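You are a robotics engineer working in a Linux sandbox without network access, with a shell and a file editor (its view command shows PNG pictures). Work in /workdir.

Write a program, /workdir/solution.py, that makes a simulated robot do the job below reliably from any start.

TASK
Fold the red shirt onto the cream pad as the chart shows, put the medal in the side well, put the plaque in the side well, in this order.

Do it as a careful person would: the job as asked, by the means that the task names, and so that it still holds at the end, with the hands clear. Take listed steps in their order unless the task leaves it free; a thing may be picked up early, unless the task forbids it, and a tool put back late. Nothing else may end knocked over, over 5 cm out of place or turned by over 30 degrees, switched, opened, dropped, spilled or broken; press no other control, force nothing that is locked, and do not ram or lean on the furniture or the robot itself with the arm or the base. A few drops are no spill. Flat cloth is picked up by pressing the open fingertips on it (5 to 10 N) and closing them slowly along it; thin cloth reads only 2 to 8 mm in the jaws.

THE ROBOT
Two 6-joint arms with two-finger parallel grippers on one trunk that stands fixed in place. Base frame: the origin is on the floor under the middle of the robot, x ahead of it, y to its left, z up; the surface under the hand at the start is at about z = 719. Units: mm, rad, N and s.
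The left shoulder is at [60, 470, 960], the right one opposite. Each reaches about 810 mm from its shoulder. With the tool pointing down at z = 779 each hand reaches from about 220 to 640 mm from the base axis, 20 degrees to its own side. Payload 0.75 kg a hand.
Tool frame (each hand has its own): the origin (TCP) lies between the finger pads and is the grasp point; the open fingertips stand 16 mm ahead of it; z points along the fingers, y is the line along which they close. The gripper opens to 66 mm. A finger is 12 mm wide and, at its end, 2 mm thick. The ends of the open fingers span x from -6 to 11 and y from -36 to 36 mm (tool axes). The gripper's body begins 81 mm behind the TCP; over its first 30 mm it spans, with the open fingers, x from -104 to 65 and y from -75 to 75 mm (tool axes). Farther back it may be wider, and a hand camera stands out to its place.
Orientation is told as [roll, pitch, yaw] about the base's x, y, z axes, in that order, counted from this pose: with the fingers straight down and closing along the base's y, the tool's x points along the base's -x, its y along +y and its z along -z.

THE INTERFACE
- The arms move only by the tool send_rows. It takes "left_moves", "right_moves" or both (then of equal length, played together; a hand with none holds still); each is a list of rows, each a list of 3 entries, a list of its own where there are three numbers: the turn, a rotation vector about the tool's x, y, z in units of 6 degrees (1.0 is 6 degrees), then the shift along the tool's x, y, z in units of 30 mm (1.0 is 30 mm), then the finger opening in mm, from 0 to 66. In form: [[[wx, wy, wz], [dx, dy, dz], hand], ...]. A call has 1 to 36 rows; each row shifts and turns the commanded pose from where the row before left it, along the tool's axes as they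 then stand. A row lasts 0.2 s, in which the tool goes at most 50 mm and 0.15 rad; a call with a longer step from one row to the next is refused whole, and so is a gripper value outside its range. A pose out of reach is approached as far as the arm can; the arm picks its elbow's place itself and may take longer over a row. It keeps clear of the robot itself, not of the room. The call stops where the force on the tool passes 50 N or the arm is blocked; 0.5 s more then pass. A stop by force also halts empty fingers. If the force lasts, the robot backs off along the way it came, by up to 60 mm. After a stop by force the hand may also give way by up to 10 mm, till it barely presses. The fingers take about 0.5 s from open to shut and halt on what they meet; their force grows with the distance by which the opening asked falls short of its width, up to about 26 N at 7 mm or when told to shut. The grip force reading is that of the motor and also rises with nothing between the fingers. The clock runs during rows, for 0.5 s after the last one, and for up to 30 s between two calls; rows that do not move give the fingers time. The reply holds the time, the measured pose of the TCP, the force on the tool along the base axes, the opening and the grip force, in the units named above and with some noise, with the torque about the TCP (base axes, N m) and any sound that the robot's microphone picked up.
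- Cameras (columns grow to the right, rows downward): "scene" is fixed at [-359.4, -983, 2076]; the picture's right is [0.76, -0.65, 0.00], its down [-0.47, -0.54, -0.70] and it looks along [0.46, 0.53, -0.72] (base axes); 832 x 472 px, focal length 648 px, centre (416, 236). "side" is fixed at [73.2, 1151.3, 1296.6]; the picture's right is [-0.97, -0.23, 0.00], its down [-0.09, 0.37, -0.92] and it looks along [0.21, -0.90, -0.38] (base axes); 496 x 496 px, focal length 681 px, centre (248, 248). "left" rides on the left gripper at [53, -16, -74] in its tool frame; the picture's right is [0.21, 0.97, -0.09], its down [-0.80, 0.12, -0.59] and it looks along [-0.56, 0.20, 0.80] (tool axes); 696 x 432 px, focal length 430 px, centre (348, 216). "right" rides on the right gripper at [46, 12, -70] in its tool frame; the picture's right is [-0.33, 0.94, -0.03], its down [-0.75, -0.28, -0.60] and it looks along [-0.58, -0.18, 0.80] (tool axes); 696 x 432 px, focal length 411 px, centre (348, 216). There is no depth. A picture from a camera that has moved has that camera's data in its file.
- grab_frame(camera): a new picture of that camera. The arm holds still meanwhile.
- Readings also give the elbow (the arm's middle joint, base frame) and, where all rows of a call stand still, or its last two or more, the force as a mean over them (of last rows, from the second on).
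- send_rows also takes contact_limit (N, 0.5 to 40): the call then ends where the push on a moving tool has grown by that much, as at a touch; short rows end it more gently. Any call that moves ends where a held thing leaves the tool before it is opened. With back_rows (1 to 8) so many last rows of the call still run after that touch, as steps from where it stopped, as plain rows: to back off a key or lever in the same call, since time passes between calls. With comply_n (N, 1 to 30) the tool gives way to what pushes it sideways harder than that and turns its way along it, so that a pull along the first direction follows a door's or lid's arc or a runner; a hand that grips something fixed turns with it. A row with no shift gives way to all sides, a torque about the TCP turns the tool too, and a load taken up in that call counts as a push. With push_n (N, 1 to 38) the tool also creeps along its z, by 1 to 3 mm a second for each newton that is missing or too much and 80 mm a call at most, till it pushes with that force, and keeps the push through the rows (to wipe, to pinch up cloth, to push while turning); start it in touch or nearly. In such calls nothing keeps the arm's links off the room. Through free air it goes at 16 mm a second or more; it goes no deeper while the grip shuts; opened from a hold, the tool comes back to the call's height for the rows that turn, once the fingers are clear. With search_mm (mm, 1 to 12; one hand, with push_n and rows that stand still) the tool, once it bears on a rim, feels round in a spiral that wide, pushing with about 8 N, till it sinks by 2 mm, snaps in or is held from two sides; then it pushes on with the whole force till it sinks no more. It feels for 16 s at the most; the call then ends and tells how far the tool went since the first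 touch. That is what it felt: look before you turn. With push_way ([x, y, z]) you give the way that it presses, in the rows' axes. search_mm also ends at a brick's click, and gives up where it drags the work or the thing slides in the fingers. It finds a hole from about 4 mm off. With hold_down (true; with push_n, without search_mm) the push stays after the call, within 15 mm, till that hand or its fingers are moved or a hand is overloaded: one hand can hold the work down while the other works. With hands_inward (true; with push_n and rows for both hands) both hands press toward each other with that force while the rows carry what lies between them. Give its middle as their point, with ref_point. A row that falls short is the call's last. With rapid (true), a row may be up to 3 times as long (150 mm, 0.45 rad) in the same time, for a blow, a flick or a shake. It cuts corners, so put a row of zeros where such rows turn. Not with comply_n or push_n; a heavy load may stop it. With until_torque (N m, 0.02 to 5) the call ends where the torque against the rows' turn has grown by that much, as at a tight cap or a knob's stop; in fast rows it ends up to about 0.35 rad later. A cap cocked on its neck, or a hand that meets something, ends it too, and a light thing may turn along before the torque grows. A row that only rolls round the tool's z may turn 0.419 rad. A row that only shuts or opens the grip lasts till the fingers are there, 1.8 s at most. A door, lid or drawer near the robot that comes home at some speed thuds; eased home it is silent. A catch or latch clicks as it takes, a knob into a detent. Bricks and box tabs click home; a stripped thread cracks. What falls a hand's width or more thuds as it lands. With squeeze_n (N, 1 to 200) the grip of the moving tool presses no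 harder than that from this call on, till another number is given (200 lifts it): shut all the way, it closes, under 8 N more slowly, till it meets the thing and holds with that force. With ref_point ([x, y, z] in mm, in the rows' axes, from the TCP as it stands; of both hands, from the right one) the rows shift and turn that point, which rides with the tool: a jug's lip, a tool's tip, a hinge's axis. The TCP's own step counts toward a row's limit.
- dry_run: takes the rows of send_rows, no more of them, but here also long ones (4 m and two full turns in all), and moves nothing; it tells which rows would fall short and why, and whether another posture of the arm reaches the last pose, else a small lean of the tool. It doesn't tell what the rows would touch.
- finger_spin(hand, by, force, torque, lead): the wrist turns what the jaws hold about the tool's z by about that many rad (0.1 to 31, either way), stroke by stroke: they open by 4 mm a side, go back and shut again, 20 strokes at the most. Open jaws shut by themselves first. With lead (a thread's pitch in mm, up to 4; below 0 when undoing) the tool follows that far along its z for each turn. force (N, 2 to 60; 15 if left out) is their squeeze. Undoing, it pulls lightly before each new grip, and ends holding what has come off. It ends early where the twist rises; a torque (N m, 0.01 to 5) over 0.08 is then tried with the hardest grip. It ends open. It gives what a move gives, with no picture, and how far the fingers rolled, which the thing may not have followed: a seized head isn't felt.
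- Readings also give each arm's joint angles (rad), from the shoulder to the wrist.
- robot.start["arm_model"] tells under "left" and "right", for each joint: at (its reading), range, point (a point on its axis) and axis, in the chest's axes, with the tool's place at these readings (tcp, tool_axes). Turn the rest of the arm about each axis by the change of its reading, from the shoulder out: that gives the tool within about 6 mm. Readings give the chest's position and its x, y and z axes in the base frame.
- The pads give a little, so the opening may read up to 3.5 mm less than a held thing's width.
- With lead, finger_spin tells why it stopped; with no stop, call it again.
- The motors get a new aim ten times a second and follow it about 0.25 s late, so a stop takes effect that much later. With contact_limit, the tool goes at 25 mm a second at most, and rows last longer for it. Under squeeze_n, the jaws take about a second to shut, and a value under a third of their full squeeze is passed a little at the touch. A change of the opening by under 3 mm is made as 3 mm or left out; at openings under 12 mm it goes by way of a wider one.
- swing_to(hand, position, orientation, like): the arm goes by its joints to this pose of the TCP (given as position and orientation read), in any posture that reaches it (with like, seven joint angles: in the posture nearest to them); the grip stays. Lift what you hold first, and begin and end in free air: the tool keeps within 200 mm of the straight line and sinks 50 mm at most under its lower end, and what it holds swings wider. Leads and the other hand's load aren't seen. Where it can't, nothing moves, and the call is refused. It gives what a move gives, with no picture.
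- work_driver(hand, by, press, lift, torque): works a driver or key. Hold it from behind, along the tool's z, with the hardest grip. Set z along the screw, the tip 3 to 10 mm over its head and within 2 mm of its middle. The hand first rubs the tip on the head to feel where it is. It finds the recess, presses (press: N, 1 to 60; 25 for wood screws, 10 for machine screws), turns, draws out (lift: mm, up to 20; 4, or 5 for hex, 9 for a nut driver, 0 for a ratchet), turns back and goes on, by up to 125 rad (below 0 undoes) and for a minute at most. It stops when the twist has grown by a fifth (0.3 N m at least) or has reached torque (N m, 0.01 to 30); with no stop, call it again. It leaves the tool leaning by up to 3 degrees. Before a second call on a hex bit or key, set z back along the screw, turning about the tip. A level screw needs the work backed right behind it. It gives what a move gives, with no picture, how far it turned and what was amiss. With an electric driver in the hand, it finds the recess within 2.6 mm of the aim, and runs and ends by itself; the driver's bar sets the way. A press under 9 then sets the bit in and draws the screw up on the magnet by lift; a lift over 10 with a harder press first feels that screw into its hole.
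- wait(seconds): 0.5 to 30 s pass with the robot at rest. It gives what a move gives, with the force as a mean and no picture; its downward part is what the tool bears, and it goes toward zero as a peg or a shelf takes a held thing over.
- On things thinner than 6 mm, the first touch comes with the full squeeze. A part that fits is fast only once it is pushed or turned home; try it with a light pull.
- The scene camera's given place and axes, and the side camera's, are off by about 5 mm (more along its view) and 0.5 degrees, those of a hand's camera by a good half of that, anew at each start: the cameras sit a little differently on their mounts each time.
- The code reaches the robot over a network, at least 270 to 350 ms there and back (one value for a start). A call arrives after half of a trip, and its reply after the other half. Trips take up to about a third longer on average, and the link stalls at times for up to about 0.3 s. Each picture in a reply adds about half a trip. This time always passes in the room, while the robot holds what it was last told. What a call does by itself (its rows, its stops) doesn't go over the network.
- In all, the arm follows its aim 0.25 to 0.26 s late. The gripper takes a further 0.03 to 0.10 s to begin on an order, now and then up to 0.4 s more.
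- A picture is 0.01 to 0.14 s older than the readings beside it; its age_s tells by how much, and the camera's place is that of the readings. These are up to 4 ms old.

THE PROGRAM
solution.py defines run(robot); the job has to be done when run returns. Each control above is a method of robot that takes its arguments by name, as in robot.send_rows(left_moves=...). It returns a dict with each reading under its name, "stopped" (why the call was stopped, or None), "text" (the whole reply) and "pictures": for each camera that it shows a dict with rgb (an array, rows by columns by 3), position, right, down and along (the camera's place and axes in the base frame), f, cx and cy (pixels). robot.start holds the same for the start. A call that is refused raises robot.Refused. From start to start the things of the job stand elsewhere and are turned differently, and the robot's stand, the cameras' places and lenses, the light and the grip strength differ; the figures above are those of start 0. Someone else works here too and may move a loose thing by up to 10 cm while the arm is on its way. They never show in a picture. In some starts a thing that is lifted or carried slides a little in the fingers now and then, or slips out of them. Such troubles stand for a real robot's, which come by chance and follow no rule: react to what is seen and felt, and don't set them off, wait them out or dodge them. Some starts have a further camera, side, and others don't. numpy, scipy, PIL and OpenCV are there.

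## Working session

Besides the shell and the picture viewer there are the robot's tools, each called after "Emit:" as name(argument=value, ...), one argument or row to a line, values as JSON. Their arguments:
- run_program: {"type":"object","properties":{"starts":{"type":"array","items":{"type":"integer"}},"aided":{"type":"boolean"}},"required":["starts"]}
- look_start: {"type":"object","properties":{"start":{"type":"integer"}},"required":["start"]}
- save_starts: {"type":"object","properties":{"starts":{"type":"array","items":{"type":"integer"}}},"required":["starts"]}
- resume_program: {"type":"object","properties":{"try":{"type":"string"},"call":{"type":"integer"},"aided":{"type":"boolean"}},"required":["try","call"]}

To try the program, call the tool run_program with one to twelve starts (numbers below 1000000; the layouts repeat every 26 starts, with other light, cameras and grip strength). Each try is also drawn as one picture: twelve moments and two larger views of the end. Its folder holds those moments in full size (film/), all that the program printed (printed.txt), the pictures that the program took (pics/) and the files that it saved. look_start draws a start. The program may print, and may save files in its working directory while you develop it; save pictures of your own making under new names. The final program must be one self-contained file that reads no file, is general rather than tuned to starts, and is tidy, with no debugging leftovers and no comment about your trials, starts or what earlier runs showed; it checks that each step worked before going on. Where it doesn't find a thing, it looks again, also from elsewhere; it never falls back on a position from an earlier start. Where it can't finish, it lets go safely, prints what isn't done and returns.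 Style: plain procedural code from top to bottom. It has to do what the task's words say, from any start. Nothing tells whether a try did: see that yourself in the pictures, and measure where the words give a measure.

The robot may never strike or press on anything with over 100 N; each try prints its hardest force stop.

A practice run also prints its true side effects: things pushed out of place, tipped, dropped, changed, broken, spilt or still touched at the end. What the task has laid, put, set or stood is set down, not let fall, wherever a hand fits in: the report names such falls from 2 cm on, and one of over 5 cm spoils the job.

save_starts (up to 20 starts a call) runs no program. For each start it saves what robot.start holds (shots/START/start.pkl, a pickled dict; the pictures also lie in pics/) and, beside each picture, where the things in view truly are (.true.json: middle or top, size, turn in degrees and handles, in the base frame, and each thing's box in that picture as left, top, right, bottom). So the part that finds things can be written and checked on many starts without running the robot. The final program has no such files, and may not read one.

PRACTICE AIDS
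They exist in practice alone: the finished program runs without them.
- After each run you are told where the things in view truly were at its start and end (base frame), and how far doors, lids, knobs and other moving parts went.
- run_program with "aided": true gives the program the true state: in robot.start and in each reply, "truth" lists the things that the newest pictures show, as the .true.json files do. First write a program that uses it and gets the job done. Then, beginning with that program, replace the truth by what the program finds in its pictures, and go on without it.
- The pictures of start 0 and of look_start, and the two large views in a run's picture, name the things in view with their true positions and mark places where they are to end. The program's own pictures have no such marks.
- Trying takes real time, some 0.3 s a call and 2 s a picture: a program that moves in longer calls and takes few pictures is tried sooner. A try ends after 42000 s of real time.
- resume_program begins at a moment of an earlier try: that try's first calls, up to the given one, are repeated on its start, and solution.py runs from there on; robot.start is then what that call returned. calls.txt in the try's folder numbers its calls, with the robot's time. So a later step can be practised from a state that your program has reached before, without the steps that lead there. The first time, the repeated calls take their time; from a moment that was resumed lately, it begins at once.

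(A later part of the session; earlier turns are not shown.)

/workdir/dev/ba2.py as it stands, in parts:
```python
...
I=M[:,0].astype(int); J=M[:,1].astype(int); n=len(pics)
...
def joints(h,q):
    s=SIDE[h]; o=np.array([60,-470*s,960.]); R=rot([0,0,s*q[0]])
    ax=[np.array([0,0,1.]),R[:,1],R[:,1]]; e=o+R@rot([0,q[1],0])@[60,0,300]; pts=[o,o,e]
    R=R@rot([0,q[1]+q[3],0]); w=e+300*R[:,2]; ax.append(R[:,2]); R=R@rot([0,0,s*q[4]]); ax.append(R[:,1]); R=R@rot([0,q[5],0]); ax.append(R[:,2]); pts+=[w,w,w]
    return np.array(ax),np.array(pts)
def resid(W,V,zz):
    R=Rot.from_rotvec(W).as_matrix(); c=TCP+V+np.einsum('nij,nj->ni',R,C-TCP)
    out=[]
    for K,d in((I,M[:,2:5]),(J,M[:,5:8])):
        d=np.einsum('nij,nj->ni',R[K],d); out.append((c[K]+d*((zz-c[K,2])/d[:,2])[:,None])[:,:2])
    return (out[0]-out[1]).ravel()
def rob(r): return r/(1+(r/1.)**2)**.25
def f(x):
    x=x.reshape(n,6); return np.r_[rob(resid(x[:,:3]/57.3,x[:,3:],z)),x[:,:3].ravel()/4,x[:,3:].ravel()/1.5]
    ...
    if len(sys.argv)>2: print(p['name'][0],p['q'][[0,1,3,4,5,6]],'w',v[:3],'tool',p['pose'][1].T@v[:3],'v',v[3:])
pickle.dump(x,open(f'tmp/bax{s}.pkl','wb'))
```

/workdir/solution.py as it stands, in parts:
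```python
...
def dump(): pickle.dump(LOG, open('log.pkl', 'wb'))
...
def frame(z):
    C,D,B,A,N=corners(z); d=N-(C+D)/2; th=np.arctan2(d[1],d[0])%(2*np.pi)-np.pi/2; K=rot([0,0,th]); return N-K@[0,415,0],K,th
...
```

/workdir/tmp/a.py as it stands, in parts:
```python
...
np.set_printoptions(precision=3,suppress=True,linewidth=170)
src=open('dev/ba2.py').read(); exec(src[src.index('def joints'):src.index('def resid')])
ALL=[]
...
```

View /workdir/tmp/m.png

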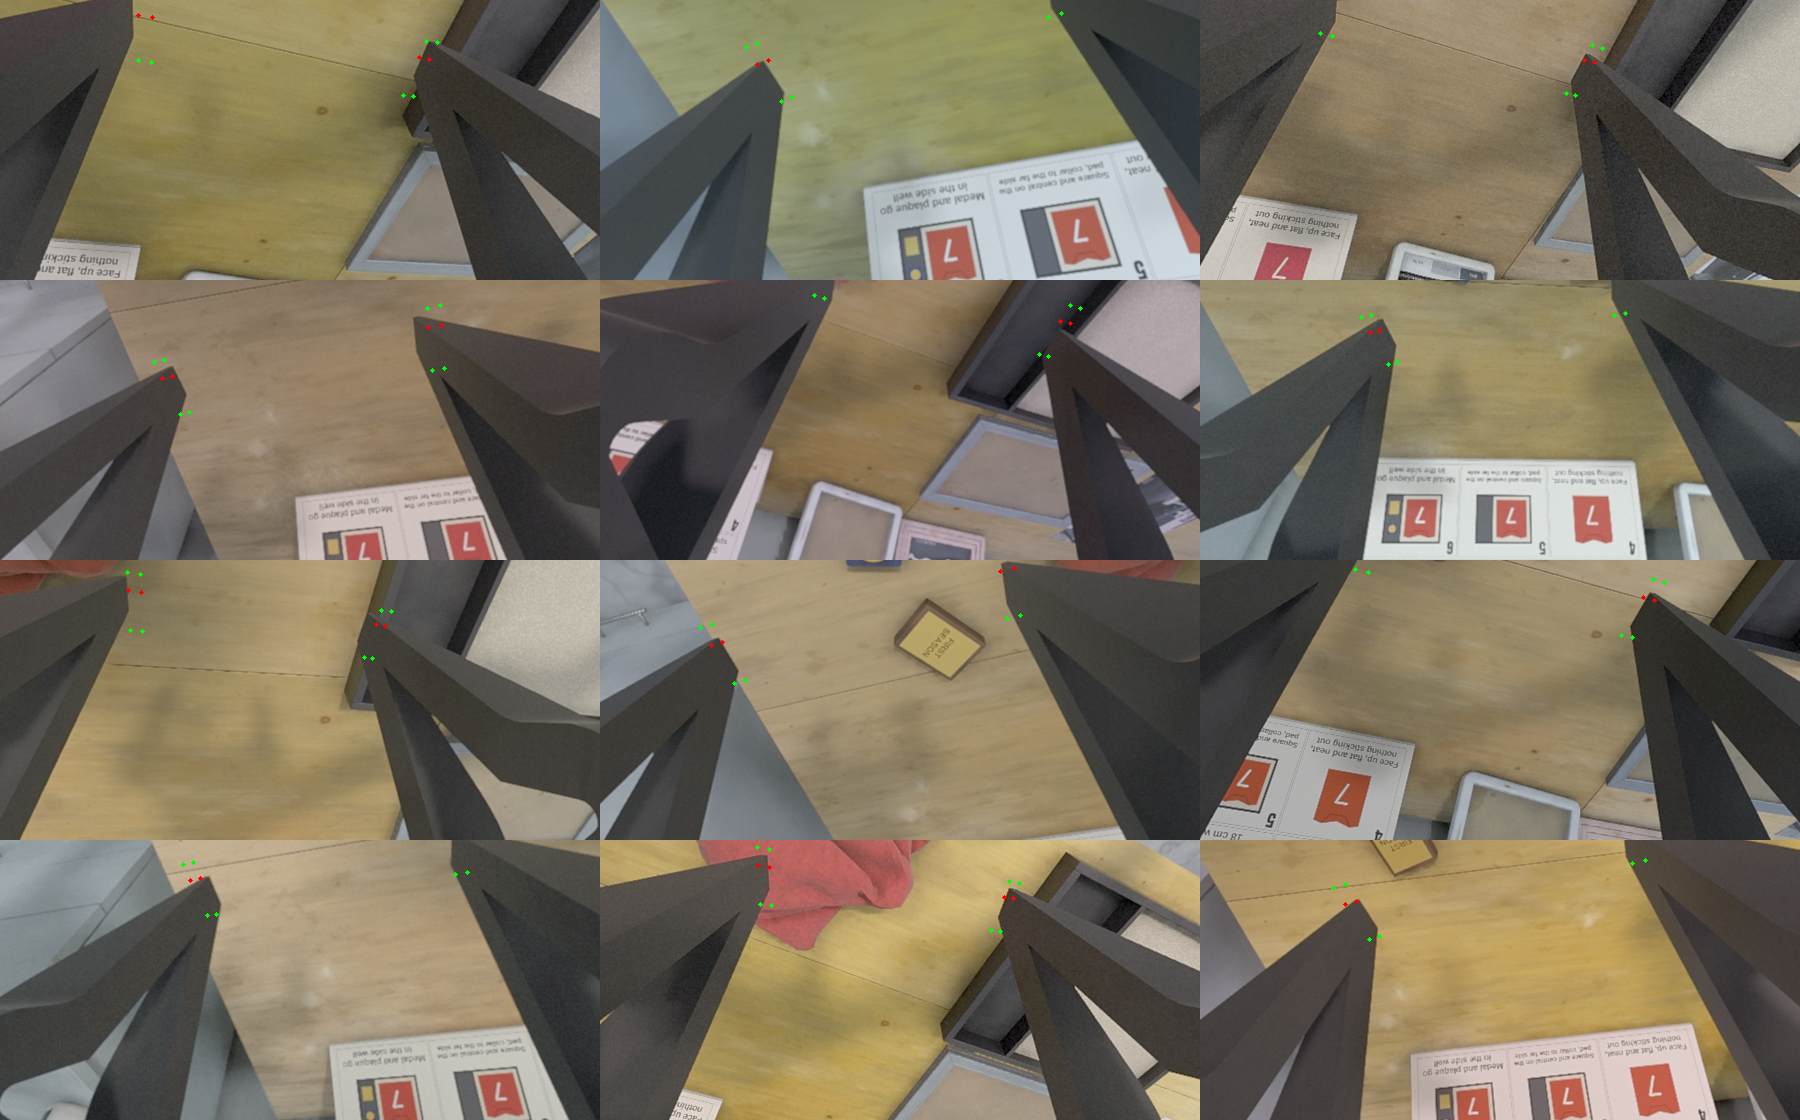

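```bash
cd /workdir && cat > dev/ba5.py <<'EOF'
import sys
src=open('dev/ba2.py').read(); exec(src[:src.index('def f(x)')])
x0=pickle.load(open(f'tmp/bax{s}.pkl','rb'))
keep=np.linalg.norm(resid(x0[:,:3]/57.3,x0[:,3:],z).reshape(-1,2),axis=1)<2.5
M=M[keep];I=I[keep];J=J[keep]
def basis(p):
    h=p['name']; tp,tR=p['pose']; ax,pts=joints(h,p['q'])
    Jm=np.vstack([ax.T/57.3,np.cross(ax,tp-pts).T/57.3]); cols=[]; sig=[]
    cols+=list(Jm.T); sig+=[1,1.5,1,3,3,3]
    cols+=[np.r_[tR[:,k]/57.3,0,0,0] for k in range(2)]+[np.r_[0,0,0,tR[:,k]] for k in range(3)]; sig+=[.3]*2+[3]*3
    coms=[(pts[1]+pts[2])/2,(pts[2]+pts[3])/2,pts[3]+tR[:,2]*80]; ms=[.8,.75,1.0]
    tau=np.array([sum(m*np.cross(c-pts[k],[0,0,-9.81e-3])@ax[k] for c,m in list(zip(coms,ms))[min(max(k-1,0),2):]) for k in range(6)])
    tau[5]=np.cross(tR[:,0],[0,0,-1])@ax[5]
    p['tau']=tau
    return np.array(cols).T,np.array(sig,float)
B=[basis(p) for p in pics[:-1]]; m=len(B[0][1]); sig=np.r_[B[0][1],B[0][1],.4,.4,.4,5,5,5,np.tile([.2,.1,.1,1,1,1],n-1),5]
A=np.zeros((n,6,len(sig)))
for i,p in enumerate(pics[:-1]):
    o=0 if p['name']=='left' else m; A[i,:,o:o+m]=B[i][0]; A[i,:,2*m+6+6*i:2*m+12+6*i]=B[i][0][:,:6]
A[-1,:,2*m:2*m+6]=np.diag([1/57.3]*3+[1]*3)
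def g(x): y=A@x; return resid(y[:,:3],y[:,3:],z+x[-1])
x=least_squares(lambda x:np.r_[rob(g(x)),x/sig],np.zeros(len(sig))).x
print('res',np.percentile(abs(g(x)),[50,90]),'dz',x[-1].round(1)); print(x[:m],x[m:2*m])
for i,p in enumerate(pics[:-1]): print(p['name'][0],p['q'][[0,4,5,6]],'tau',p['tau'][3:],'d',x[2*m+6+6*i:2*m+12+6*i])
EOF
python3 dev/ba5.py 3; python3 dev/ba5.py 14 | head -22
```

```text
res [0.33 1.06] dz 12.4
[ 1.46  0.67 -0.28 -5.43  0.2   3.94  0.26  0.02  0.11  2.67 -8.08] [ 0.63  0.42 -0.7  -2.12  2.86  1.71 -0.27  0.03 -2.02 -0.99 -0.35]
l [ 0.73 -0.43  1.45 -1.94] tau [-0.32  0.2  -0.09] d [-0.48 -0.24 -0.02  0.45  0.46 -0.98]
l [ 0.47  0.01  1.14 -0.23] tau [ 0.    0.05 -0.01] d [ 1.13  0.12  0.34 -0.85 -0.35  1.81]
l [ 1.07 -0.22  1.39 -0.68] tau [-0.16 -0.02 -0.15] d [-0.18 -0.05 -0.22  0.88  0.03 -0.84]
l [ 0.52  0.14  1.38 -0.15] tau [ 0.1  -0.05  0.14] d [-0.65 -0.31 -0.25  0.06  0.6  -0.67]
l [0.77 0.15 1.55 1.4 ] tau [ 0.12 -0.2  -0.22] d [-0.2   0.05  0.01  0.14 -0.04 -0.24]
l [0.59 0.01 1.56 1.77] tau [ 0.   -0.01 -0.02] d [-0.14 -0.03 -0.1   0.22 -0.29 -0.19]
l [1.   0.08 2.06 0.32] tau [ 0.05 -0.1   0.03] d [-0.23  0.12  0.09  0.74 -0.12 -0.72]
l [0.69 0.21 1.11 0.76] tau [ 0.13 -0.04  0.1 ] d [-0.09  0.29  0.16 -0.23 -0.25  0.38]
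l [0.95 0.2  1.67 0.09] tau [ 0.15 -0.21  0.17] d [ 0.26  0.    0.05  0.   -0.12  0.33]
l [0.85 0.13 0.93 0.31] tau [0.07 0.08 0.14] d [ 0.23  0.06 -0.06 -0.79 -0.47  0.54]
l [ 0.53  0.01  1.17 -0.51] tau [ 0.01 -0.03  0.03] d [ 0.92  0.07  0.25 -0.89 -0.38  1.96]
l [0.73 0.17 1.69 1.61] tau [ 0.13 -0.13 -0.17] d [-0.15  0.03  0.02  0.15  0.11 -0.36]
l [0.72 0.17 0.98 1.93] tau [0.11 0.34 0.35] d [-0.08 -0.46 -0.2  -0.28  1.03 -0.26]
l [0.74 0.28 1.45 1.48] tau [ 0.21 -0.1  -0.1 ] d [-0.3   0.1   0.04  0.06 -0.02 -0.21]
l [ 0.45  0.01  1.36 -2.09] tau [ 0.01 -0.06  0.06] d [ 1.03  0.08  0.02 -1.18 -0.57  1.29]
l [0.66 0.27 1.62 0.39] tau [ 0.2  -0.19  0.15] d [ 0.12 -0.07 -0.01 -0.12  0.44  0.23]
l [ 0.83  0.05  1.74 -0.33] tau [ 0.04 -0.07  0.08] d [-0.47  0.03 -0.22  0.64  0.21 -0.81]
l [0.71 0.17 1.44 0.38] tau [ 0.13 -0.06  0.12] d [ 0.16 -0.1   0.04 -0.08  0.19  0.18]
l [0.46 0.22 1.15 1.97] tau [0.15 0.12 0.06] d [-0.1   0.23  0.14 -0.23 -0.3   0.2 ]
l [ 0.83 -0.07  1.36 -1.46] tau [-0.05  0.12 -0.16] d [-0.7   0.08 -0.07  0.72 -0.15 -1.18]
r [ 0.88  0.02  1.67 -0.25] tau [-0.01 -0.32 -0.12] d [-0.05  0.01  0.01  0.34  0.43  1.12]
r [ 0.55 -0.26  0.99 -0.85] tau [ 0.14 -0.02  0.13] d [ 0.12 -0.19 -0.11  0.2  -0.08 -0.16]
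r [ 0.94  0.25  1.38 -0.29] tau [-0.18 -0.   -0.23] d [ 0.6   0.45  0.06 -1.25 -0.53  1.54]
r [ 0.59 -0.12  1.95 -0.43] tau [ 0.08 -0.38 -0.1 ] d [ 0.01 -0.12 -0.05  0.21  0.11 -0.31]
r [0.35 0.65 1.17 1.35] tau [-0.42  0.03 -0.16] d [-0.22 -0.29 -0.14  0.29  0.22  0.62]
r [ 0.6  -0.17  1.4  -0.44] tau [ 0.12 -0.16  0.05] d [ 0.01 -0.13 -0.07  0.2  -0.07 -0.34]
r [0.98 0.06 1.33 1.86] tau [-0.04  0.    0.01] d [ 0.03 -0.07 -0.04 -0.77  0.66 -0.52]
r [ 0.81 -0.    1.93  0.3 ] tau [ 0.   -0.03  0.01] d [-0.35  0.32  0.2   0.33 -0.57 -0.81]
r [0.49 0.4  1.44 0.  ] tau [-0.3  -0.01 -0.38] d [-0.07 -0.05 -0.01  0.26 -0.3  -0.09]
r [ 0.61  0.31  1.64 -0.25] tau [-0.22 -0.36 -0.39] d [-0.12 -0.06 -0.03  0.19  0.26  0.23]
r [ 0.58 -0.3   1.65 -1.35] tau [ 0.22 -0.32 -0.33] d [ 0.18 -0.11 -0.07  0.05  0.21 -0.17]
r [0.56 0.61 1.35 1.43] tau [-0.4  -0.18  0.15] d [-0.02 -0.05 -0.05  0.36 -0.35 -0.17]
r [0.37 0.41 1.42 1.68] tau [-0.31  0.07 -0.04] d [ 0.23  0.04  0.03  0.25 -0.57  0.28]
r [ 1.02 -0.63  1.04 -1.5 ] tau [ 0.36 -0.01  0.03] d [ 0.19 -0.08 -0.02 -0.47  0.7  -0.4 ]
r [1.02 0.09 1.46 1.04] tau [-0.07  0.12 -0.18] d [ 0.02  0.51  0.35 -0.61 -0.45 -0.16]
r [ 0.76 -0.55  1.57 -1.56] tau [ 0.39 -0.21 -0.26] d [ 0.02  0.01  0.01 -0.05 -0.05 -0.69]
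r [ 0.76 -0.03  1.51 -0.81] tau [0.02 0.08 0.09] d [-0.22  0.05  0.04  0.15 -0.23 -0.55]
r [0.24 0.69 1.32 1.1 ] tau [-0.42 -0.23  0.01] d [-0.13 -0.18 -0.13  0.53  0.2   0.62]
r [ 0.53 -0.1   1.75 -1.55] tau [ 0.08 -0.22 -0.28] d [-0.32 -0.14 -0.05  0.46 -0.02 -0.79]
r [ 0.96 -0.2   1.19 -2.03] tau [0.14 0.24 0.19] d [ 0.12  0.07  0.04 -0.91  0.75  0.96]
res [0.34 1.12] dz -0.8
[ 0.75 -0.56  0.04 -1.76  1.93  5.34  0.07  0.47 -5.99  3.18  9.99] [-0.73 -0.23  0.24  1.76  0.94  2.41  0.13 -0.07  0.31  0.48 -3.23]
l [ 0.73 -0.43  1.44 -1.94] tau [-0.32  0.21 -0.1 ] d [ 0.24 -0.05 -0.07 -0.53  0.3  -0.15]
l [ 1.07 -0.23  1.4  -0.69] tau [-0.17 -0.03 -0.14] d [ 0.43 -0.19 -0.04 -0.05  0.56  0.2 ]
l [ 0.52  0.14  1.38 -0.14] tau [ 0.11 -0.05  0.15] d [-0.32 -0.12  0.01  0.06  0.58 -0.78]
l [0.27 0.34 1.45 0.94] tau [ 0.25 -0.14  0.04] d [-0.13 -0.04  0.03  0.14 -0.24  1.11]
l [0.78 0.16 1.56 1.4 ] tau [ 0.12 -0.19 -0.22] d [ 0.13 -0.08  0.1  -0.11 -0.66  0.36]
l [0.59 0.01 1.55 1.77] tau [ 0.01 -0.01 -0.02] d [ 0.11  0.36  0.33 -0.64 -0.93  0.54]
l [ 1.17 -0.54  1.79 -0.37] tau [-0.39 -0.1  -0.43] d [-0.09 -0.09  0.04  0.12  0.26 -0.32]
l [1.   0.07 2.05 0.3 ] tau [ 0.05 -0.08  0.03] d [-0.09  0.06  0.01  0.49  0.31 -0.43]
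l [0.69 0.21 1.11 0.75] tau [ 0.13 -0.04  0.1 ] d [ 0.03 -0.02  0.03 -0.48 -0.15 -0.15]
l [0.95 0.2  1.68 0.09] tau [ 0.15 -0.21  0.17] d [ 0.   -0.19 -0.14  0.55  0.57 -0.44]
l [ 0.53  0.01  1.17 -0.51] tau [ 0.01 -0.03  0.03] d [-0.29 -0.06 -0.08  0.03  0.5  -0.68]
l [0.73 0.17 1.69 1.62] tau [ 0.13 -0.12 -0.17] d [ 0.    0.06  0.    0.12 -0.34  0.24]
l [0.72 0.18 0.97 1.92] tau [0.12 0.35 0.35] d [-0.18 -0.2  -0.1  -0.17  0.58 -0.54]
l [0.74 0.28 1.45 1.48] tau [ 0.21 -0.1  -0.1 ] d [ 0.2  -0.05  0.01 -0.06 -0.26  0.35]
l [ 0.45  0.01  1.35 -2.1 ] tau [ 0.01 -0.05  0.05] d [ 1.02  0.03 -0.01 -0.68 -0.98  2.83]
l [0.66 0.27 1.62 0.39] tau [ 0.2  -0.19  0.14] d [-0.28  0.06 -0.22  0.43  0.12 -0.58]
l [ 0.83  0.05  1.74 -0.33] tau [ 0.04 -0.07  0.08] d [ 0.18 -0.01  0.07  0.2   0.26 -0.32]
l [0.71 0.17 1.44 0.39] tau [ 0.13 -0.06  0.12] d [-0.28  0.11 -0.13  0.23  0.22 -0.74]
l [0.46 0.22 1.16 1.97] tau [0.15 0.12 0.05] d [-0.17  0.26  0.15 -0.17 -0.52  1.14]
l [0.15 0.59 1.67 0.04] tau [ 0.43 -0.09  0.55] d [-0.47  0.15 -0.    0.32  0.06 -1.05]
```

```bash
mkdir -p /workdir/src && cd /workdir && cat > src/a_arm.py <<'EOF'
"""Fold the red shirt onto the pad of the shadow box, then put the medal and the plaque in its side well.

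Lengths are in mm, angles in rad. A pose is (fingertip position, tool axes, finger opening).
A frame is (x, y, angle) on the table. The shirt's own frame has u across the body and v from hem to collar.
"""
import itertools

import cv2
import numpy as np
from scipy import ndimage
from scipy.optimize import least_squares
from scipy.spatial import cKDTree
from scipy.spatial.transform import Rotation

HANDS = ('left', 'right')
SIDE = {'left': 1.0, 'right': -1.0}
QUARTER = np.pi / 2
UP = np.array([0.0, 0.0, 1.0])
DOWN = np.diag([-1.0, 1.0, -1.0])
TIP = np.array([2.5, 0.0, 16.0])
FRICTION = np.radians([0.21, 0.72, 0.5, 0.15, 0.12, 0.4])   # by how much each joint trails its command
SAG = np.radians([0, 0.15, 0.125, 0.65, 0.6, 0])            # give of each joint per N m
HAND_BALLS = np.array([[0, 0, 0, 30], [0, 0, -50, 50], [0, 38, -97, 40], [0, -38, -97, 40], [-65, 0, -100, 45],
                       [35, 0, -95, 35], [0, 0, -150, 50], [0, 0, -200, 50]], float)

STATE = {}   # the robot and its latest readings
ARM = {}     # for each hand: its command, its aim and its calibration
WORLD = {}   # what has been measured of the table and the things on it


class Trouble(Exception):
    """A step did not work."""


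# ---------------------------------------------------------------- geometry

def rot(vector):
    return cv2.Rodrigues(np.array(vector, float))[0]


def rotvec(matrix):
    return Rotation.from_matrix(matrix).as_rotvec()


def unit(vector):
    return np.asarray(vector, float) / max(np.linalg.norm(vector), 1e-9)


def wrap(angle, period=2 * np.pi):
    return (angle + period / 2) % period - period / 2


def heading(vector):
    return np.arctan2(vector[1], vector[0])


def turned(points, angle):
    c, s = np.cos(angle), np.sin(angle)
    return np.asarray(points, float)[..., :2] @ np.array([[c, s], [-s, c]])


def out_of(frame, points):
    """Points given in a frame, as base x, y."""
    return turned(points, frame[2]) + frame[:2]


def into(frame, points):
    """Base points, as seen in a frame."""
    return turned(np.asarray(points, float)[..., :2] - frame[:2], -frame[2])


def over(xy, height=0.0):
    return np.array([xy[0], xy[1], WORLD['z'] + height])


# ---------------------------------------------------------------- arm model

def shoulder(hand):
    return np.array([60.0, 470.0 * SIDE[hand], 960.0])


def bearing(hand, point):
    return heading(np.asarray(point)[:2] - shoulder(hand)[:2])


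def reach(hand, points):
    return np.linalg.norm(np.asarray(points)[..., :2] - shoulder(hand)[:2], axis=-1)


def forward(hand, q):
    """TCP, tool axes, joint axes and joint places at these joint angles."""
    base, R = shoulder(hand), rot([0, 0, q[0]])
    axes = [UP, R[:, 1], R[:, 1]]
    elbow = base + R @ rot([0, q[1], 0]) @ [60, 0, 300]
    R = R @ rot([0, q[1] + q[2], 0])
    wrist = elbow + 300 * R[:, 2]
    axes.append(R[:, 2])
    R = R @ rot([0, 0, q[3]])
    axes.append(R[:, 1])
    R = R @ rot([0, q[4], 0]) @ rot([0, 0, q[5]])
    axes.append(R[:, 2])
    return wrist + 200 * R[:, 2], R, np.array(axes), np.array([base, base, elbow, wrist, wrist, wrist])


def inverse(hand, pose):
    """Joint angles for a pose, and how far they stay within their limits."""
    R = pose[1]
    wrist = pose[0] - R @ TIP - 200 * R[:, 2] - shoulder(hand)
    swing_angle, radius, distance = heading(wrist), np.hypot(*wrist[:2]), np.linalg.norm(wrist)
    upper = np.arctan2(radius, wrist[2]) - np.arccos(min((3600 + distance ** 2) / (611.88 * distance), 1))
    fore = np.arctan2(radius - 305.94 * np.sin(upper), wrist[2] - 305.94 * np.cos(upper))
    M = (rot([0, 0, swing_angle]) @ rot([0, fore, 0])).T @ R
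    k = 1.0 if M[0, 2] >= 0 else -1.0
    q = np.array([swing_angle, upper - 0.1974, fore - upper + 0.1974, np.arctan2(k * M[1, 2], k * M[0, 2]),
                  k * np.arccos(np.clip(M[2, 2], -1, 1)), np.arctan2(k * M[2, 1], -k * M[2, 0])])
    return q, min(1.2217 - q[1], (603 - distance) / 150, 3.1 - q[2], 1.3 - abs(q[3]), 2.199 - q[4], q[4] + 1.8,
                  3.05 - abs(q[5]))


def pose_at(hand, q):
    tcp, R = forward(hand, q)[:2]
    return tcp + R @ TIP, R


def sag(hand, q):
    _, R, axes, places = forward(hand, q)
    links = [((places[1] + places[2]) / 2, 0.8), ((places[2] + places[3]) / 2, 0.75), (places[3] + 80 * R[:, 2], 1.0)]
    return SAG * [sum(mass * np.cross(centre - places[k], -9.81e-3 * UP) @ axes[k]
                      for centre, mass in links[min(max(k - 1, 0), 2):]) for k in range(6)]


def arm_gap(angles):
    """Least distance between the two arms, modelled as balls."""
    balls = []
    for hand in HANDS:
        tcp, R, _, places = forward(hand, angles[hand])
        balls.append(np.vstack([np.c_[tcp + HAND_BALLS[:, :3] @ R.T, HAND_BALLS[:, 3]],
                                np.c_[np.linspace(places[2], places[3], 6)[:5], [45.0] * 5]]))
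    a, b = balls
    return (np.linalg.norm(a[:, None, :3] - b[None, :, :3], axis=2) - a[:, None, 3] - b[None, :, 3]).min()


def tool_axes(yaw, tilt=0.0, toward=0.0):
    """Fingers down, closing across the direction yaw, and then tilted to point toward a direction."""
    return rot(np.array([np.sin(toward), -np.cos(toward), 0]) * tilt) @ rot([0, 0, yaw]) @ DOWN


def yaw_of(pose):
    z = pose[1][:, 2]
    upright = rot(unit(np.cross(z, -UP)) * np.arccos(np.clip(-z[2], -1, 1))) @ pose[1] @ DOWN
    return heading(upright[:, 0])


def within_reach(hand, pose, spare=0.06):
    """The pose, with the tool leaning outward as far as the arm needs, or else drawn toward the shoulder."""
    way = bearing(hand, pose[0])
    for short in range(0, 200, 10):
        point = pose[0] - short * np.array([np.cos(way), np.sin(way), 0])
        for tilt in np.arange(0, 1.7, 0.025):
            R = rot(np.array([np.sin(way), -np.cos(way), 0]) * tilt) @ pose[1]
            if inverse(hand, (point, R))[1] > spare:
                return point, R, pose[2]
    raise Trouble('a place is out of reach')


def at(hand, xy, height, yaw, opening=0.0, lean=0.2):
    """Pose at a height over the table."""
    way = bearing(hand, xy)
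    yaw = way + np.clip(wrap(yaw - way), -2.9, 2.9)
    return within_reach(hand, (over(xy, height), tool_axes(yaw, lean, way), opening))


def level(hand, xy, yaw, opening, slack=0.8, lean=0.15):
    """Pose with both fingertips on the table, its yaw as near to the wish as the reach allows."""
    options = sorted(itertools.product(np.arange(lean, 0.95, 0.04), np.arange(-slack, slack + 0.01, 0.1)),
                     key=lambda option: option[0] + 0.3 * abs(option[1]))
    for tilt, turn in options:
        outward = np.sign(np.cos(yaw + turn - bearing(hand, xy)))
        pose = over(xy), tool_axes(yaw + turn, outward * tilt, yaw + turn), opening
        if inverse(hand, pose)[1] > 0.06:
            return pose
    raise Trouble('a place to grip is out of reach')


def raised(pose, height, opening=None):
    return pose[0] + height * UP, pose[1], pose[2] if opening is None else opening


# ---------------------------------------------------------------- moving

def read_pose(hand):
    readings = STATE['readings']
    R = Rotation.from_euler('xyz', readings[hand + '_orientation']).as_matrix() @ DOWN
    return np.array(readings[hand + '_position'], float) + R @ TIP, R


def true_pose(hand):
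    return pose_at(hand, inverse(hand, read_pose(hand))[0] + ARM[hand]['error'][:6])


def width(hand):
    return STATE['readings'][hand + '_gripper_width']


def aim(hand):
    return ARM[hand]['aim']


def synchronise(hand, opening):
    """Take the command and the aim from where the arm stands."""
    q = inverse(hand, read_pose(hand))[0]
    ARM[hand].update(command=forward(hand, q - sag(hand, q))[:2], aim=(*true_pose(hand), opening), play=np.zeros(6))


def trim(hand):
    """Make up, from the next move on, for how far the free hand rests off its aim."""
    (point, R), (wanted, wanted_R, _) = true_pose(hand), aim(hand)
    tcp, axes = ARM[hand]['command']
    ARM[hand]['command'] = tcp + point - wanted - (R - wanted_R) @ TIP, R @ wanted_R.T @ axes


def rows_for(hand, path):
    """Rows that lead the fingertips along a path despite sag and friction, and the arm's state after them."""
    arm, rows = dict(ARM[hand]), []
    before = inverse(hand, arm['aim'])[0]
    for pose in path:
        pose = within_reach(hand, pose, 0.03)
        q = inverse(hand, pose)[0]
        play = np.clip(arm['play'] + (q - before) / 0.004, -1, 1)
        tcp, R = forward(hand, q - arm['error'][:6] - sag(hand, q) + FRICTION * play)[:2]
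        last_tcp, last_R = arm['command']
        rows.append([(rotvec(last_R.T @ R) / np.radians(6)).tolist(), (last_R.T @ (tcp - last_tcp) / 30).tolist(),
                     float(pose[2])])
        arm.update(command=(tcp, R), aim=pose, play=play)
        before = q
    return rows, arm


def follow(paths, **options):
    """Play equally long paths of poses, one for each hand that moves."""
    robot = STATE['robot']
    for first in range(0, len(next(iter(paths.values()))), 36):
        plans = {hand: rows_for(hand, path[first:first + 36]) for hand, path in paths.items()}
        moves = {hand + '_moves': rows for hand, (rows, _) in plans.items()}
        rapid = any(np.linalg.norm(turn) > 1.41 or np.linalg.norm(shift) > 1.65
                    for rows in moves.values() for turn, shift, _ in rows)
        try:
            reply = STATE['readings'] = robot.send_rows(**moves, **options, rapid=rapid)
        except robot.Refused as refusal:
            raise Trouble(f'a move was refused: {refusal}')
        for hand, (_, arm) in plans.items():
            ARM[hand].update(arm)
        why = reply['stopped'] or next((key for key in reply if 'out of reach' in key or 'stopped in row' in key), None)
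        if why:
            for hand in paths:
                synchronise(hand, 0.0 if reply[hand + '_grip_force'] > 5 else min(width(hand), 66.0))
            raise Trouble(f'a move ended early: {why}')


def move(*stations, step=35.0, **options):
    """Go along straight lines through stations, each a pose for every hand that moves."""
    paths = {hand: [aim(hand)] for hand in stations[0]}
    for station in stations:
        legs = {hand: (paths[hand][-1], pose[0] - paths[hand][-1][0], rotvec(paths[hand][-1][1].T @ pose[1]))
                for hand, pose in station.items()}
        count = int(np.ceil(max(max(np.linalg.norm(shift) / step, np.linalg.norm(turn[:2]) / 0.12, abs(turn[2]) / 0.25,
                                    1e-3) for _, shift, turn in legs.values())))
        for hand, (start, shift, turn) in legs.items():
            paths[hand] += [(start[0] + shift * t, start[1] @ rot(turn * t), station[hand][2])
                            for t in np.arange(1, count + 1) / count]
    follow({hand: path[1:] for hand, path in paths.items()}, **options)


def rest(hand):
    return np.array([330, 420 * SIDE[hand], 1000.0]), tool_axes(-0.2 * SIDE[hand]), aim(hand)[2]


def swing(goals):
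    """Go through free air by the joints, in an order that keeps the arms apart."""
    def clearance(legs):
        now, gaps = {hand: inverse(hand, aim(hand))[0] for hand in HANDS}, []
        for leg in legs:
            then = {**now, **{hand: inverse(hand, pose)[0] for hand, pose in leg.items()}}
            gaps += [arm_gap({hand: now[hand] + (then[hand] - now[hand]) * t for hand in HANDS})
                     for t in np.linspace(0, 1, 15)]
            now = then
        return min(min(gaps) - min(30, gaps[0] - 3, gaps[-1] - 3 if len(goals) == 2 else 30), 0)

    singly = [{hand: pose} for hand, pose in goals.items()]
    orders = [[goals], singly, singly[::-1]]
    orders += [[{hand: rest(hand)}] + legs for hand in HANDS for legs in (singly, singly[::-1])]
    orders += [[{hand: rest(hand) for hand in HANDS}, goals]]
    for leg in next((legs for legs in orders if clearance(legs) == 0), None) or max(orders, key=clearance):
        ends = {hand: (inverse(hand, aim(hand))[0], inverse(hand, pose)[0]) for hand, pose in leg.items()}
        count = 1 + int(max(np.max(np.abs(b - a) / [0.12, 0.12, 0.12, 0.2, 0.2, 0.3]) for a, b in ends.values()))
        paths = {hand: [] for hand in leg}
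        for hand, (a, b) in ends.items():
            floor = min(aim(hand)[0][2], leg[hand][0][2])
            for t in np.arange(1, count + 1) / count:
                point, R = pose_at(hand, a + (b - a) * t)
                paths[hand].append((point + max(floor - point[2], 0) * UP, R, leg[hand][2]))
        follow(paths)
EOF
cat > src/b_cam.py <<'EOF'


# ---------------------------------------------------------------- cameras

def camera_axes(picture):
    return np.array([picture['right'], picture['down'], picture['along']], float).T


def begin(robot):
    STATE.update(robot=robot, readings=robot.start)
    WORLD.clear()
    WORLD['z'] = 719.0
    for hand in HANDS:
        picture = robot.start['pictures'].get(hand) or robot.grab_frame(camera=hand)['pictures'][hand]
        point, R = read_pose(hand)
        ARM[hand] = dict(error=np.zeros(12), mount=(R.T @ (picture['position'] - point), R.T @ camera_axes(picture)))
        synchronise(hand, 66.0)


def photograph(hand):
    """A picture from a hand's camera, with the joint angles as they were read."""
    shot = dict(STATE['robot'].grab_frame(camera=hand)['pictures'][hand], hand=hand)
    offset, axes = ARM[hand]['mount']
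    R = Rotation.from_matrix(camera_axes(shot) @ axes.T).as_matrix()
    shot['q'] = inverse(hand, (shot['position'] - R @ offset, R))[0]
    return shot


def viewpoint(hand, xy, distance, wide=None):
    """Pose that shows a place between the fingers, from as straight above as the arm allows.

    wide is the direction along which the picture's long side should lie.
    """
    offset, axes = ARM[hand]['mount']
    ray, way, roll = unit(axes @ [0, -0.12, 1]), bearing(hand, xy), inverse(hand, aim(hand))[0][5]
    for tilt in np.arange(0, 1.2, 0.06):
        sight, options = tool_axes(0, tilt, way)[:, 2], []
        for yaw in np.arange(-3.1, 3.1, 0.15):
            R = tool_axes(way + yaw)
            R = rot(unit(np.cross(R @ ray, sight)) * np.arccos(R @ ray @ sight)) @ R
            pose = over(xy) - sight * distance - R @ offset, R, 66.0
            q, spare = inverse(hand, pose)
            askew = 0 if wide is None else abs(wrap(heading(R @ axes[:, 0]) - wide, np.pi))
            if spare > 0.08 and q[4] > 0.25 and askew < 0.2 + tilt:
                options.append((askew + 0.05 * abs(q[5] - roll), pose))
        if options:
            return min(options, key=lambda option: option[0])[1]
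    raise Trouble('a place cannot be looked at')


def survey():
    """Pictures of the whole table from both hands, high and low and at many turns of the wrists."""
    shots = []
    for left, right, wide in (((430, 430), (380, -430), QUARTER), ((430, 280), (400, -80), QUARTER),
                              ((420, 60), (420, -280), 0)):
        swing({'left': viewpoint('left', left, 520, wide), 'right': viewpoint('right', right, 520, wide)})
        shots += [photograph(hand) for hand in HANDS]
    for left, right in (((400, 60, 150, -1.9), (560, -280, 130, 1.9)), ((600, 120, 130, -1.2), (380, -200, 150, 0.9)),
                        ((540, 40, 130, -0.3), (500, -330, 110, -0.4)), ((440, 170, 150, 1.0), (520, -90, 150, -1.4))):
        swing({hand: at(hand, place[:2], *place[2:], 66.0) for hand, place in zip(HANDS, (left, right))})
        shots += [photograph(hand) for hand in HANDS]
    return shots
EOF
cat > dev/hooks.py <<'EOF'


# ======== development hooks
import pickle, time, traceback, sys
np.set_printoptions(precision=1, suppress=True, linewidth=220)
OUT = open('out.txt', 'w'); DEV = dict(n=0, t0=time.time(), shots=[], truth={})
def say(*a): print(*a, file=OUT, flush=True)
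def stage(): return '/'.join(f.name for f in traceback.extract_stack() if f.name in globals() and f.name not in ('run', 'run0', 'stage', 'follow', 'photograph', 'photograph0'))
class Spy:
    def __init__(s, robot): s.r = robot; s.start = robot.start; s.Refused = robot.Refused; s.note(robot.start)
    def note(s, r):
        for t in r.get('truth', []): DEV['truth'][t['name']] = t
    def send_rows(s, **kw):
        try: r = s.r.send_rows(**kw)
        except s.Refused as e: say('REFUSED', e); raise
        DEV['n'] += 1; s.note(r); return r
    def grab_frame(s, **kw):
        r = s.r.grab_frame(**kw); DEV['n'] += 1; s.note(r); return r
def extra(r): return {k: v for k, v in r.items() if k not in ('truth', 'text', 'pictures', 't', 'stopped') and not k.startswith(('left_', 'right_', 'chest')) and 'allow' not in k}
def shirt_truth():
    t = DEV['truth'].get('red shirt')
    return '' if not t else 'S ' + str(np.array(t['own_corners'] + [t['neck']]).astype(int).tolist()).replace(' ', '') + ' top %d' % t['top_z']
follow0 = follow
def follow(paths, **kw):
    try: follow0(paths, **kw)
    finally:
        r = STATE['readings']
        say('#%d t%.0f r%d' % (DEV['n'], r['t'], time.time() - DEV['t0']), stage(), *['| %s %s e%s F%s w%.1f' % (h[0], (true_pose(h)[0] - WORLD['z'] * UP).round().astype(int), true_pose(h)[0] - aim(h)[0], np.round(r[h + '_force']).astype(int), width(h)) for h in paths], str(extra(r) or '')[:200])
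photograph0 = photograph
def photograph(hand):
    shot = photograph0(hand)
    DEV['shots'].append(dict(shot, rgb=cv2.imencode('.png', shot['rgb'])[1], stage=stage(), n=DEV['n'], truth=dict(DEV['truth']), world=dict(WORLD), arm={h: {k: v for k, v in ARM[h].items() if k != 'clear'} for h in HANDS}))
    say('#%d shot %d' % (DEV['n'], len(DEV['shots']) - 1), hand, stage(), shirt_truth() if 'survey' not in stage() else '')
    return shot
run0 = run
def run(robot):
    try: run0(Spy(robot))
    except Exception: say(traceback.format_exc()); print('crashed')
    finally: pickle.dump(dict(shots=DEV['shots'], arm=ARM, world=WORLD, truth=DEV['truth']), open('log.pkl', 'wb'))
EOF
cat > tmp/main.py <<'EOF'
def run(robot):
    begin(robot); survey()
EOF
cat src/a_arm.py src/b_cam.py tmp/main.py dev/hooks.py > solution.py
cat > dev/fake.py <<'EOF'
# kinematic stand-in for the robot, to catch errors and unreachable poses offline
import pickle, numpy as np
from scipy.spatial.transform import Rotation
class Fake:
    class Refused(Exception): pass
    def __init__(s, n, G):
        s.G=G; s.start=pickle.load(open(f'/workdir/shots/{n}/start.pkl','rb')); s.r=dict(s.start); s.r['stopped']=None
    def send_rows(s, **kw):
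        r=dict(s.r); n=0
        for h in('left','right'):
            rows=kw.get(h+'_moves')
            if not rows: continue
            R=Rotation.from_euler('xyz',r[h+'_orientation']).as_matrix()@np.diag([-1,1,-1.]); p=np.array(r[h+'_position'],float); n=len(rows)
            for w,d,g in rows:
                if np.linalg.norm(w)*6/57.3>.45 or np.linalg.norm(d)>5: print('TOO LONG',h,np.linalg.norm(w)*6/57.3,np.linalg.norm(d)*30,s.G['stage']())
                p=p+R@np.array(d)*30; R=R@Rotation.from_rotvec(np.array(w)*np.radians(6)).as_matrix()
            r[h+'_position']=p; r[h+'_orientation']=Rotation.from_matrix(R@np.diag([-1,1,-1.])).as_euler('xyz'); r[h+'_gripper_width']=max(g,2.5)
        r['t']+=n*.2+.8; s.r=r; return r
    def grab_frame(s,camera): return dict(pictures={camera:s.start['pictures'][camera]})
EOF
cd tmp && cat > t.py <<'EOF'
import sys; sys.path.insert(0,'/workdir/dev')
from fake import Fake
exec(open('/workdir/solution.py').read())
for n in (0,1,4,14): run(Fake(n,globals()))
EOF
time python3 t.py; grep -v shot out.txt | head -20
```

```text
#1 t2 r0 survey/swing | l [428 432 417] e[-0.4 -0.5  3.6] F[0 0 0] w66.0 | r [ 383 -430  423] e[-0.2  0.2  0.5] F[0 0 1] w66.0 {'arm_model': {'left': {'at': [0.96203, 0.55554, 0.0, 1.08298, 0.00175, 1.52804, 0.95522], 'range': [[-3.05433, 3.05433], [-1.81514, 1.22173], [0.0, 0.0], [0.03491, 3.10669], [-3.05433, 3.05433], [-1.
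#4 t7 r0 survey/swing | l [432 277 411] e[ 3.6 -4.6 -2.2] F[0 0 0] w66.0 | r [405 -79 422] e[ 1.6  1.3 -1. ] F[0 0 1] w66.0 {'arm_model': {'left': {'at': [0.96203, 0.55554, 0.0, 1.08298, 0.00175, 1.52804, 0.95522], 'range': [[-3.05433, 3.05433], [-1.81514, 1.22173], [0.0, 0.0], [0.03491, 3.10669], [-3.05433, 3.05433], [-1.
#7 t11 r0 survey/swing | l [422  57 410] e[-0.4 -4.8 -3.8] F[0 0 0] w66.0 | r [ 419 -276  425] e[-1.9 -0.   2.2] F[0 0 1] w66.0 {'arm_model': {'left': {'at': [0.96203, 0.55554, 0.0, 1.08298, 0.00175, 1.52804, 0.95522], 'range': [[-3.05433, 3.05433], [-1.81514, 1.22173], [0.0, 0.0], [0.03491, 3.10669], [-3.05433, 3.05433], [-1.
#10 t14 r0 survey/swing | l [397  62 141] e[-2.8  1.8 -9.4] F[0 0 0] w66.0 | r [ 556 -280  123] e[-3.7 -0.2 -7.5] F[0 0 1] w66.0 {'arm_model': {'left': {'at': [0.96203, 0.55554, 0.0, 1.08298, 0.00175, 1.52804, 0.95522], 'range': [[-3.05433, 3.05433], [-1.81514, 1.22173], [0.0, 0.0], [0.03491, 3.10669], [-3.05433, 3.05433], [-1.
#13 t16 r0 survey/swing | l [603 124 129] e[ 3.3  3.6 -0.8] F[0 0 0] w66.0 | r [ 377 -199  153] e[-2.7  0.9  2.6] F[0 0 1] w66.0 {'arm_model': {'left': {'at': [0.96203, 0.55554, 0.0, 1.08298, 0.00175, 1.52804, 0.95522], 'range': [[-3.05433, 3.05433], [-1.81514, 1.22173], [0.0, 0.0], [0.03491, 3.10669], [-3.05433, 3.05433], [-1.
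#16 t18 r0 survey/swing | l [540  39 128] e[-0.2 -1.  -1.8] F[0 0 0] w66.0 | r [ 503 -332  107] e[ 2.8 -1.8 -3.1] F[0 0 1] w66.0 {'arm_model': {'left': {'at': [0.96203, 0.55554, 0.0, 1.08298, 0.00175, 1.52804, 0.95522], 'range': [[-3.05433, 3.05433], [-1.81514, 1.22173], [0.0, 0.0], [0.03491, 3.10669], [-3.05433, 3.05433], [-1.
#19 t20 r0 survey/swing | l [441 173 153] e[1.3 3.2 3.1] F[0 0 0] w66.0 | r [519 -87 150] e[-1.1  3.1 -0.3] F[0 0 1] w66.0 {'arm_model': {'left': {'at': [0.96203, 0.55554, 0.0, 1.08298, 0.00175, 1.52804, 0.95522], 'range': [[-3.05433, 3.05433], [-1.81514, 1.22173], [0.0, 0.0], [0.03491, 3.10669], [-3.05433, 3.05433], [-1.
#22 t3 r0 survey/swing | l [432 439 419] e[-0.6 -0.2  3.7] F[ 0  0 -1] w66.0 | r [ 371 -429  424] e[-0.3 -1.8  0.7] F[0 0 0] w66.0 {'arm_model': {'left': {'at': [0.93654, 0.44279, 0.0, 1.08839, 0.0007, 1.6345, 0.93026], 'range': [[-3.05433, 3.05433], [-1.81514, 1.22173], [0.0, 0.0], [0.03491, 3.10669], [-3.05433, 3.05433], [-1.83
#25 t8 r0 survey/swing | l [436 285 413] e[ 3.7 -4.4 -1.9] F[ 0  0 -1] w66.0 | r [376 -97 421] e[ 1.7  1.9 -1.5] F[0 0 0] w66.0 {'arm_model': {'left': {'at': [0.93654, 0.44279, 0.0, 1.08839, 0.0007, 1.6345, 0.93026], 'range': [[-3.05433, 3.05433], [-1.81514, 1.22173], [0.0, 0.0], [0.03491, 3.10669], [-3.05433, 3.05433], [-1.83
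#28 t12 r0 survey/swing | l [428  54 412] e[-0.7 -4.5 -3.2] F[ 0  0 -1] w66.0 | r [ 418 -289  425] e[-2.1 -0.1  2.1] F[0 0 0] w66.0 {'arm_model': {'left': {'at': [0.93654, 0.44279, 0.0, 1.08839, 0.0007, 1.6345, 0.93026], 'range': [[-3.05433, 3.05433], [-1.81514, 1.22173], [0.0, 0.0], [0.03491, 3.10669], [-3.05433, 3.05433], [-1.83
#31 t15 r0 survey/swing | l [397  62 141] e[-3.   1.7 -8.9] F[ 0  0 -1] w66.0 | r [ 557 -281  123] e[-3.5 -0.6 -7.2] F[0 0 0] w66.0 {'arm_model': {'left': {'at': [0.93654, 0.44279, 0.0, 1.08839, 0.0007, 1.6345, 0.93026], 'range': [[-3.05433, 3.05433], [-1.81514, 1.22173], [0.0, 0.0], [0.03491, 3.10669], [-3.05433, 3.05433], [-1.83
#34 t17 r0 survey/swing | l [603 124 130] e[ 3.2  3.5 -0.3] F[ 0  0 -1] w66.0 | r [ 377 -199  153] e[-2.5  0.5  2.5] F[0 0 0] w66.0 {'arm_model': {'left': {'at': [0.93654, 0.44279, 0.0, 1.08839, 0.0007, 1.6345, 0.93026], 'range': [[-3.05433, 3.05433], [-1.81514, 1.22173], [0.0, 0.0], [0.03491, 3.10669], [-3.05433, 3.05433], [-1.83
#37 t19 r0 survey/swing | l [540  39 129] e[-0.3 -1.1 -1.2] F[ 0  0 -1] w66.0 | r [ 503 -332  107] e[ 3.1 -2.3 -2.8] F[0 0 0] w66.0 {'arm_model': {'left': {'at': [0.93654, 0.44279, 0.0, 1.08839, 0.0007, 1.6345, 0.93026], 'range': [[-3.05433, 3.05433], [-1.81514, 1.22173], [0.0, 0.0], [0.03491, 3.10669], [-3.05433, 3.05433], [-1.83
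#40 t21 r0 survey/swing | l [441 173 153] e[1.2 3.1 3.4] F[ 0  0 -1] w66.0 | r [519 -87 150] e[-1.   2.7 -0.4] F[0 0 0] w66.0 {'arm_model': {'left': {'at': [0.93654, 0.44279, 0.0, 1.08839, 0.0007, 1.6345, 0.93026], 'range': [[-3.05433, 3.05433], [-1.81514, 1.22173], [0.0, 0.0], [0.03491, 3.10669], [-3.05433, 3.05433], [-1.83
#43 t3 r0 survey/swing | l [437 425 425] e[-0.3 -2.6  3.7] F[0 0 0] w66.0 | r [ 384 -439  421] e[-0.6 -2.2  0.9] F[0 1 0] w66.0 {'arm_model': {'left': {'at': [0.98803, 0.71698, 0.0, 0.63652, 0.00122, 1.81322, 0.98245], 'range': [[-3.05433, 3.05433], [-1.81514, 1.22173], [0.0, 0.0], [0.03491, 3.10669], [-3.05433, 3.05433], [-1.
#46 t8 r0 survey/swing | l [442 272 419] e[ 4.2 -5.6 -2.3] F[0 0 0] w66.0 | r [406 -86 420] e[0.9 0.7 0.3] F[0 1 0] w66.0 {'arm_model': {'left': {'at': [0.98803, 0.71698, 0.0, 0.63652, 0.00122, 1.81322, 0.98245], 'range': [[-3.05433, 3.05433], [-1.81514, 1.22173], [0.0, 0.0], [0.03491, 3.10669], [-3.05433, 3.05433], [-1.
#49 t12 r0 survey/swing | l [419  47 417] e[-0.2 -5.5 -4.3] F[0 0 0] w66.0 | r [ 424 -275  423] e[-2.2 -0.4  3.1] F[0 1 0] w66.0 {'arm_model': {'left': {'at': [0.98803, 0.71698, 0.0, 0.63652, 0.00122, 1.81322, 0.98245], 'range': [[-3.05433, 3.05433], [-1.81514, 1.22173], [0.0, 0.0], [0.03491, 3.10669], [-3.05433, 3.05433], [-1.
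#52 t15 r0 survey/swing | l [397  62 140] e[-2.6  1.6 -9.9] F[0 0 0] w66.0 | r [ 556 -280  124] e[-3.6  0.2 -6.3] F[0 1 0] w66.0 {'arm_model': {'left': {'at': [0.98803, 0.71698, 0.0, 0.63652, 0.00122, 1.81322, 0.98245], 'range': [[-3.05433, 3.05433], [-1.81514, 1.22173], [0.0, 0.0], [0.03491, 3.10669], [-3.05433, 3.05433], [-1.
#55 t17 r0 survey/swing | l [604 123 129] e[ 3.5  3.5 -1.2] F[0 0 0] w66.0 | r [ 377 -199  154] e[-2.7  1.3  3.6] F[0 1 0] w66.0 {'arm_model': {'left': {'at': [0.98803, 0.71698, 0.0, 0.63652, 0.00122, 1.81322, 0.98245], 'range': [[-3.05433, 3.05433], [-1.81514, 1.22173], [0.0, 0.0], [0.03491, 3.10669], [-3.05433, 3.05433], [-1.
#58 t18 r0 survey/swing | l [540  39 128] e[ 0.  -1.1 -2.3] F[0 0 0] w66.0 | r [ 503 -331  108] e[ 2.9 -1.4 -2.2] F[0 1 0] w66.0 {'arm_model': {'left': {'at': [0.98803, 0.71698, 0.0, 0.63652, 0.00122, 1.81322, 0.98245], 'range': [[-3.05433, 3.05433], [-1.81514, 1.22173], [0.0, 0.0], [0.03491, 3.10669], [-3.05433, 3.05433], [-1.
real	0m1.676s
user	0m1.757s
sys	0m0.104s
```

```bash
cd /workdir && sed -i "s/'t', 'stopped') and/'t', 'stopped', 'arm_model') and/" dev/hooks.py && cat src/a_arm.py src/b_cam.py tmp/main.py dev/hooks.py > solution.py
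```

```text
(no output)
```

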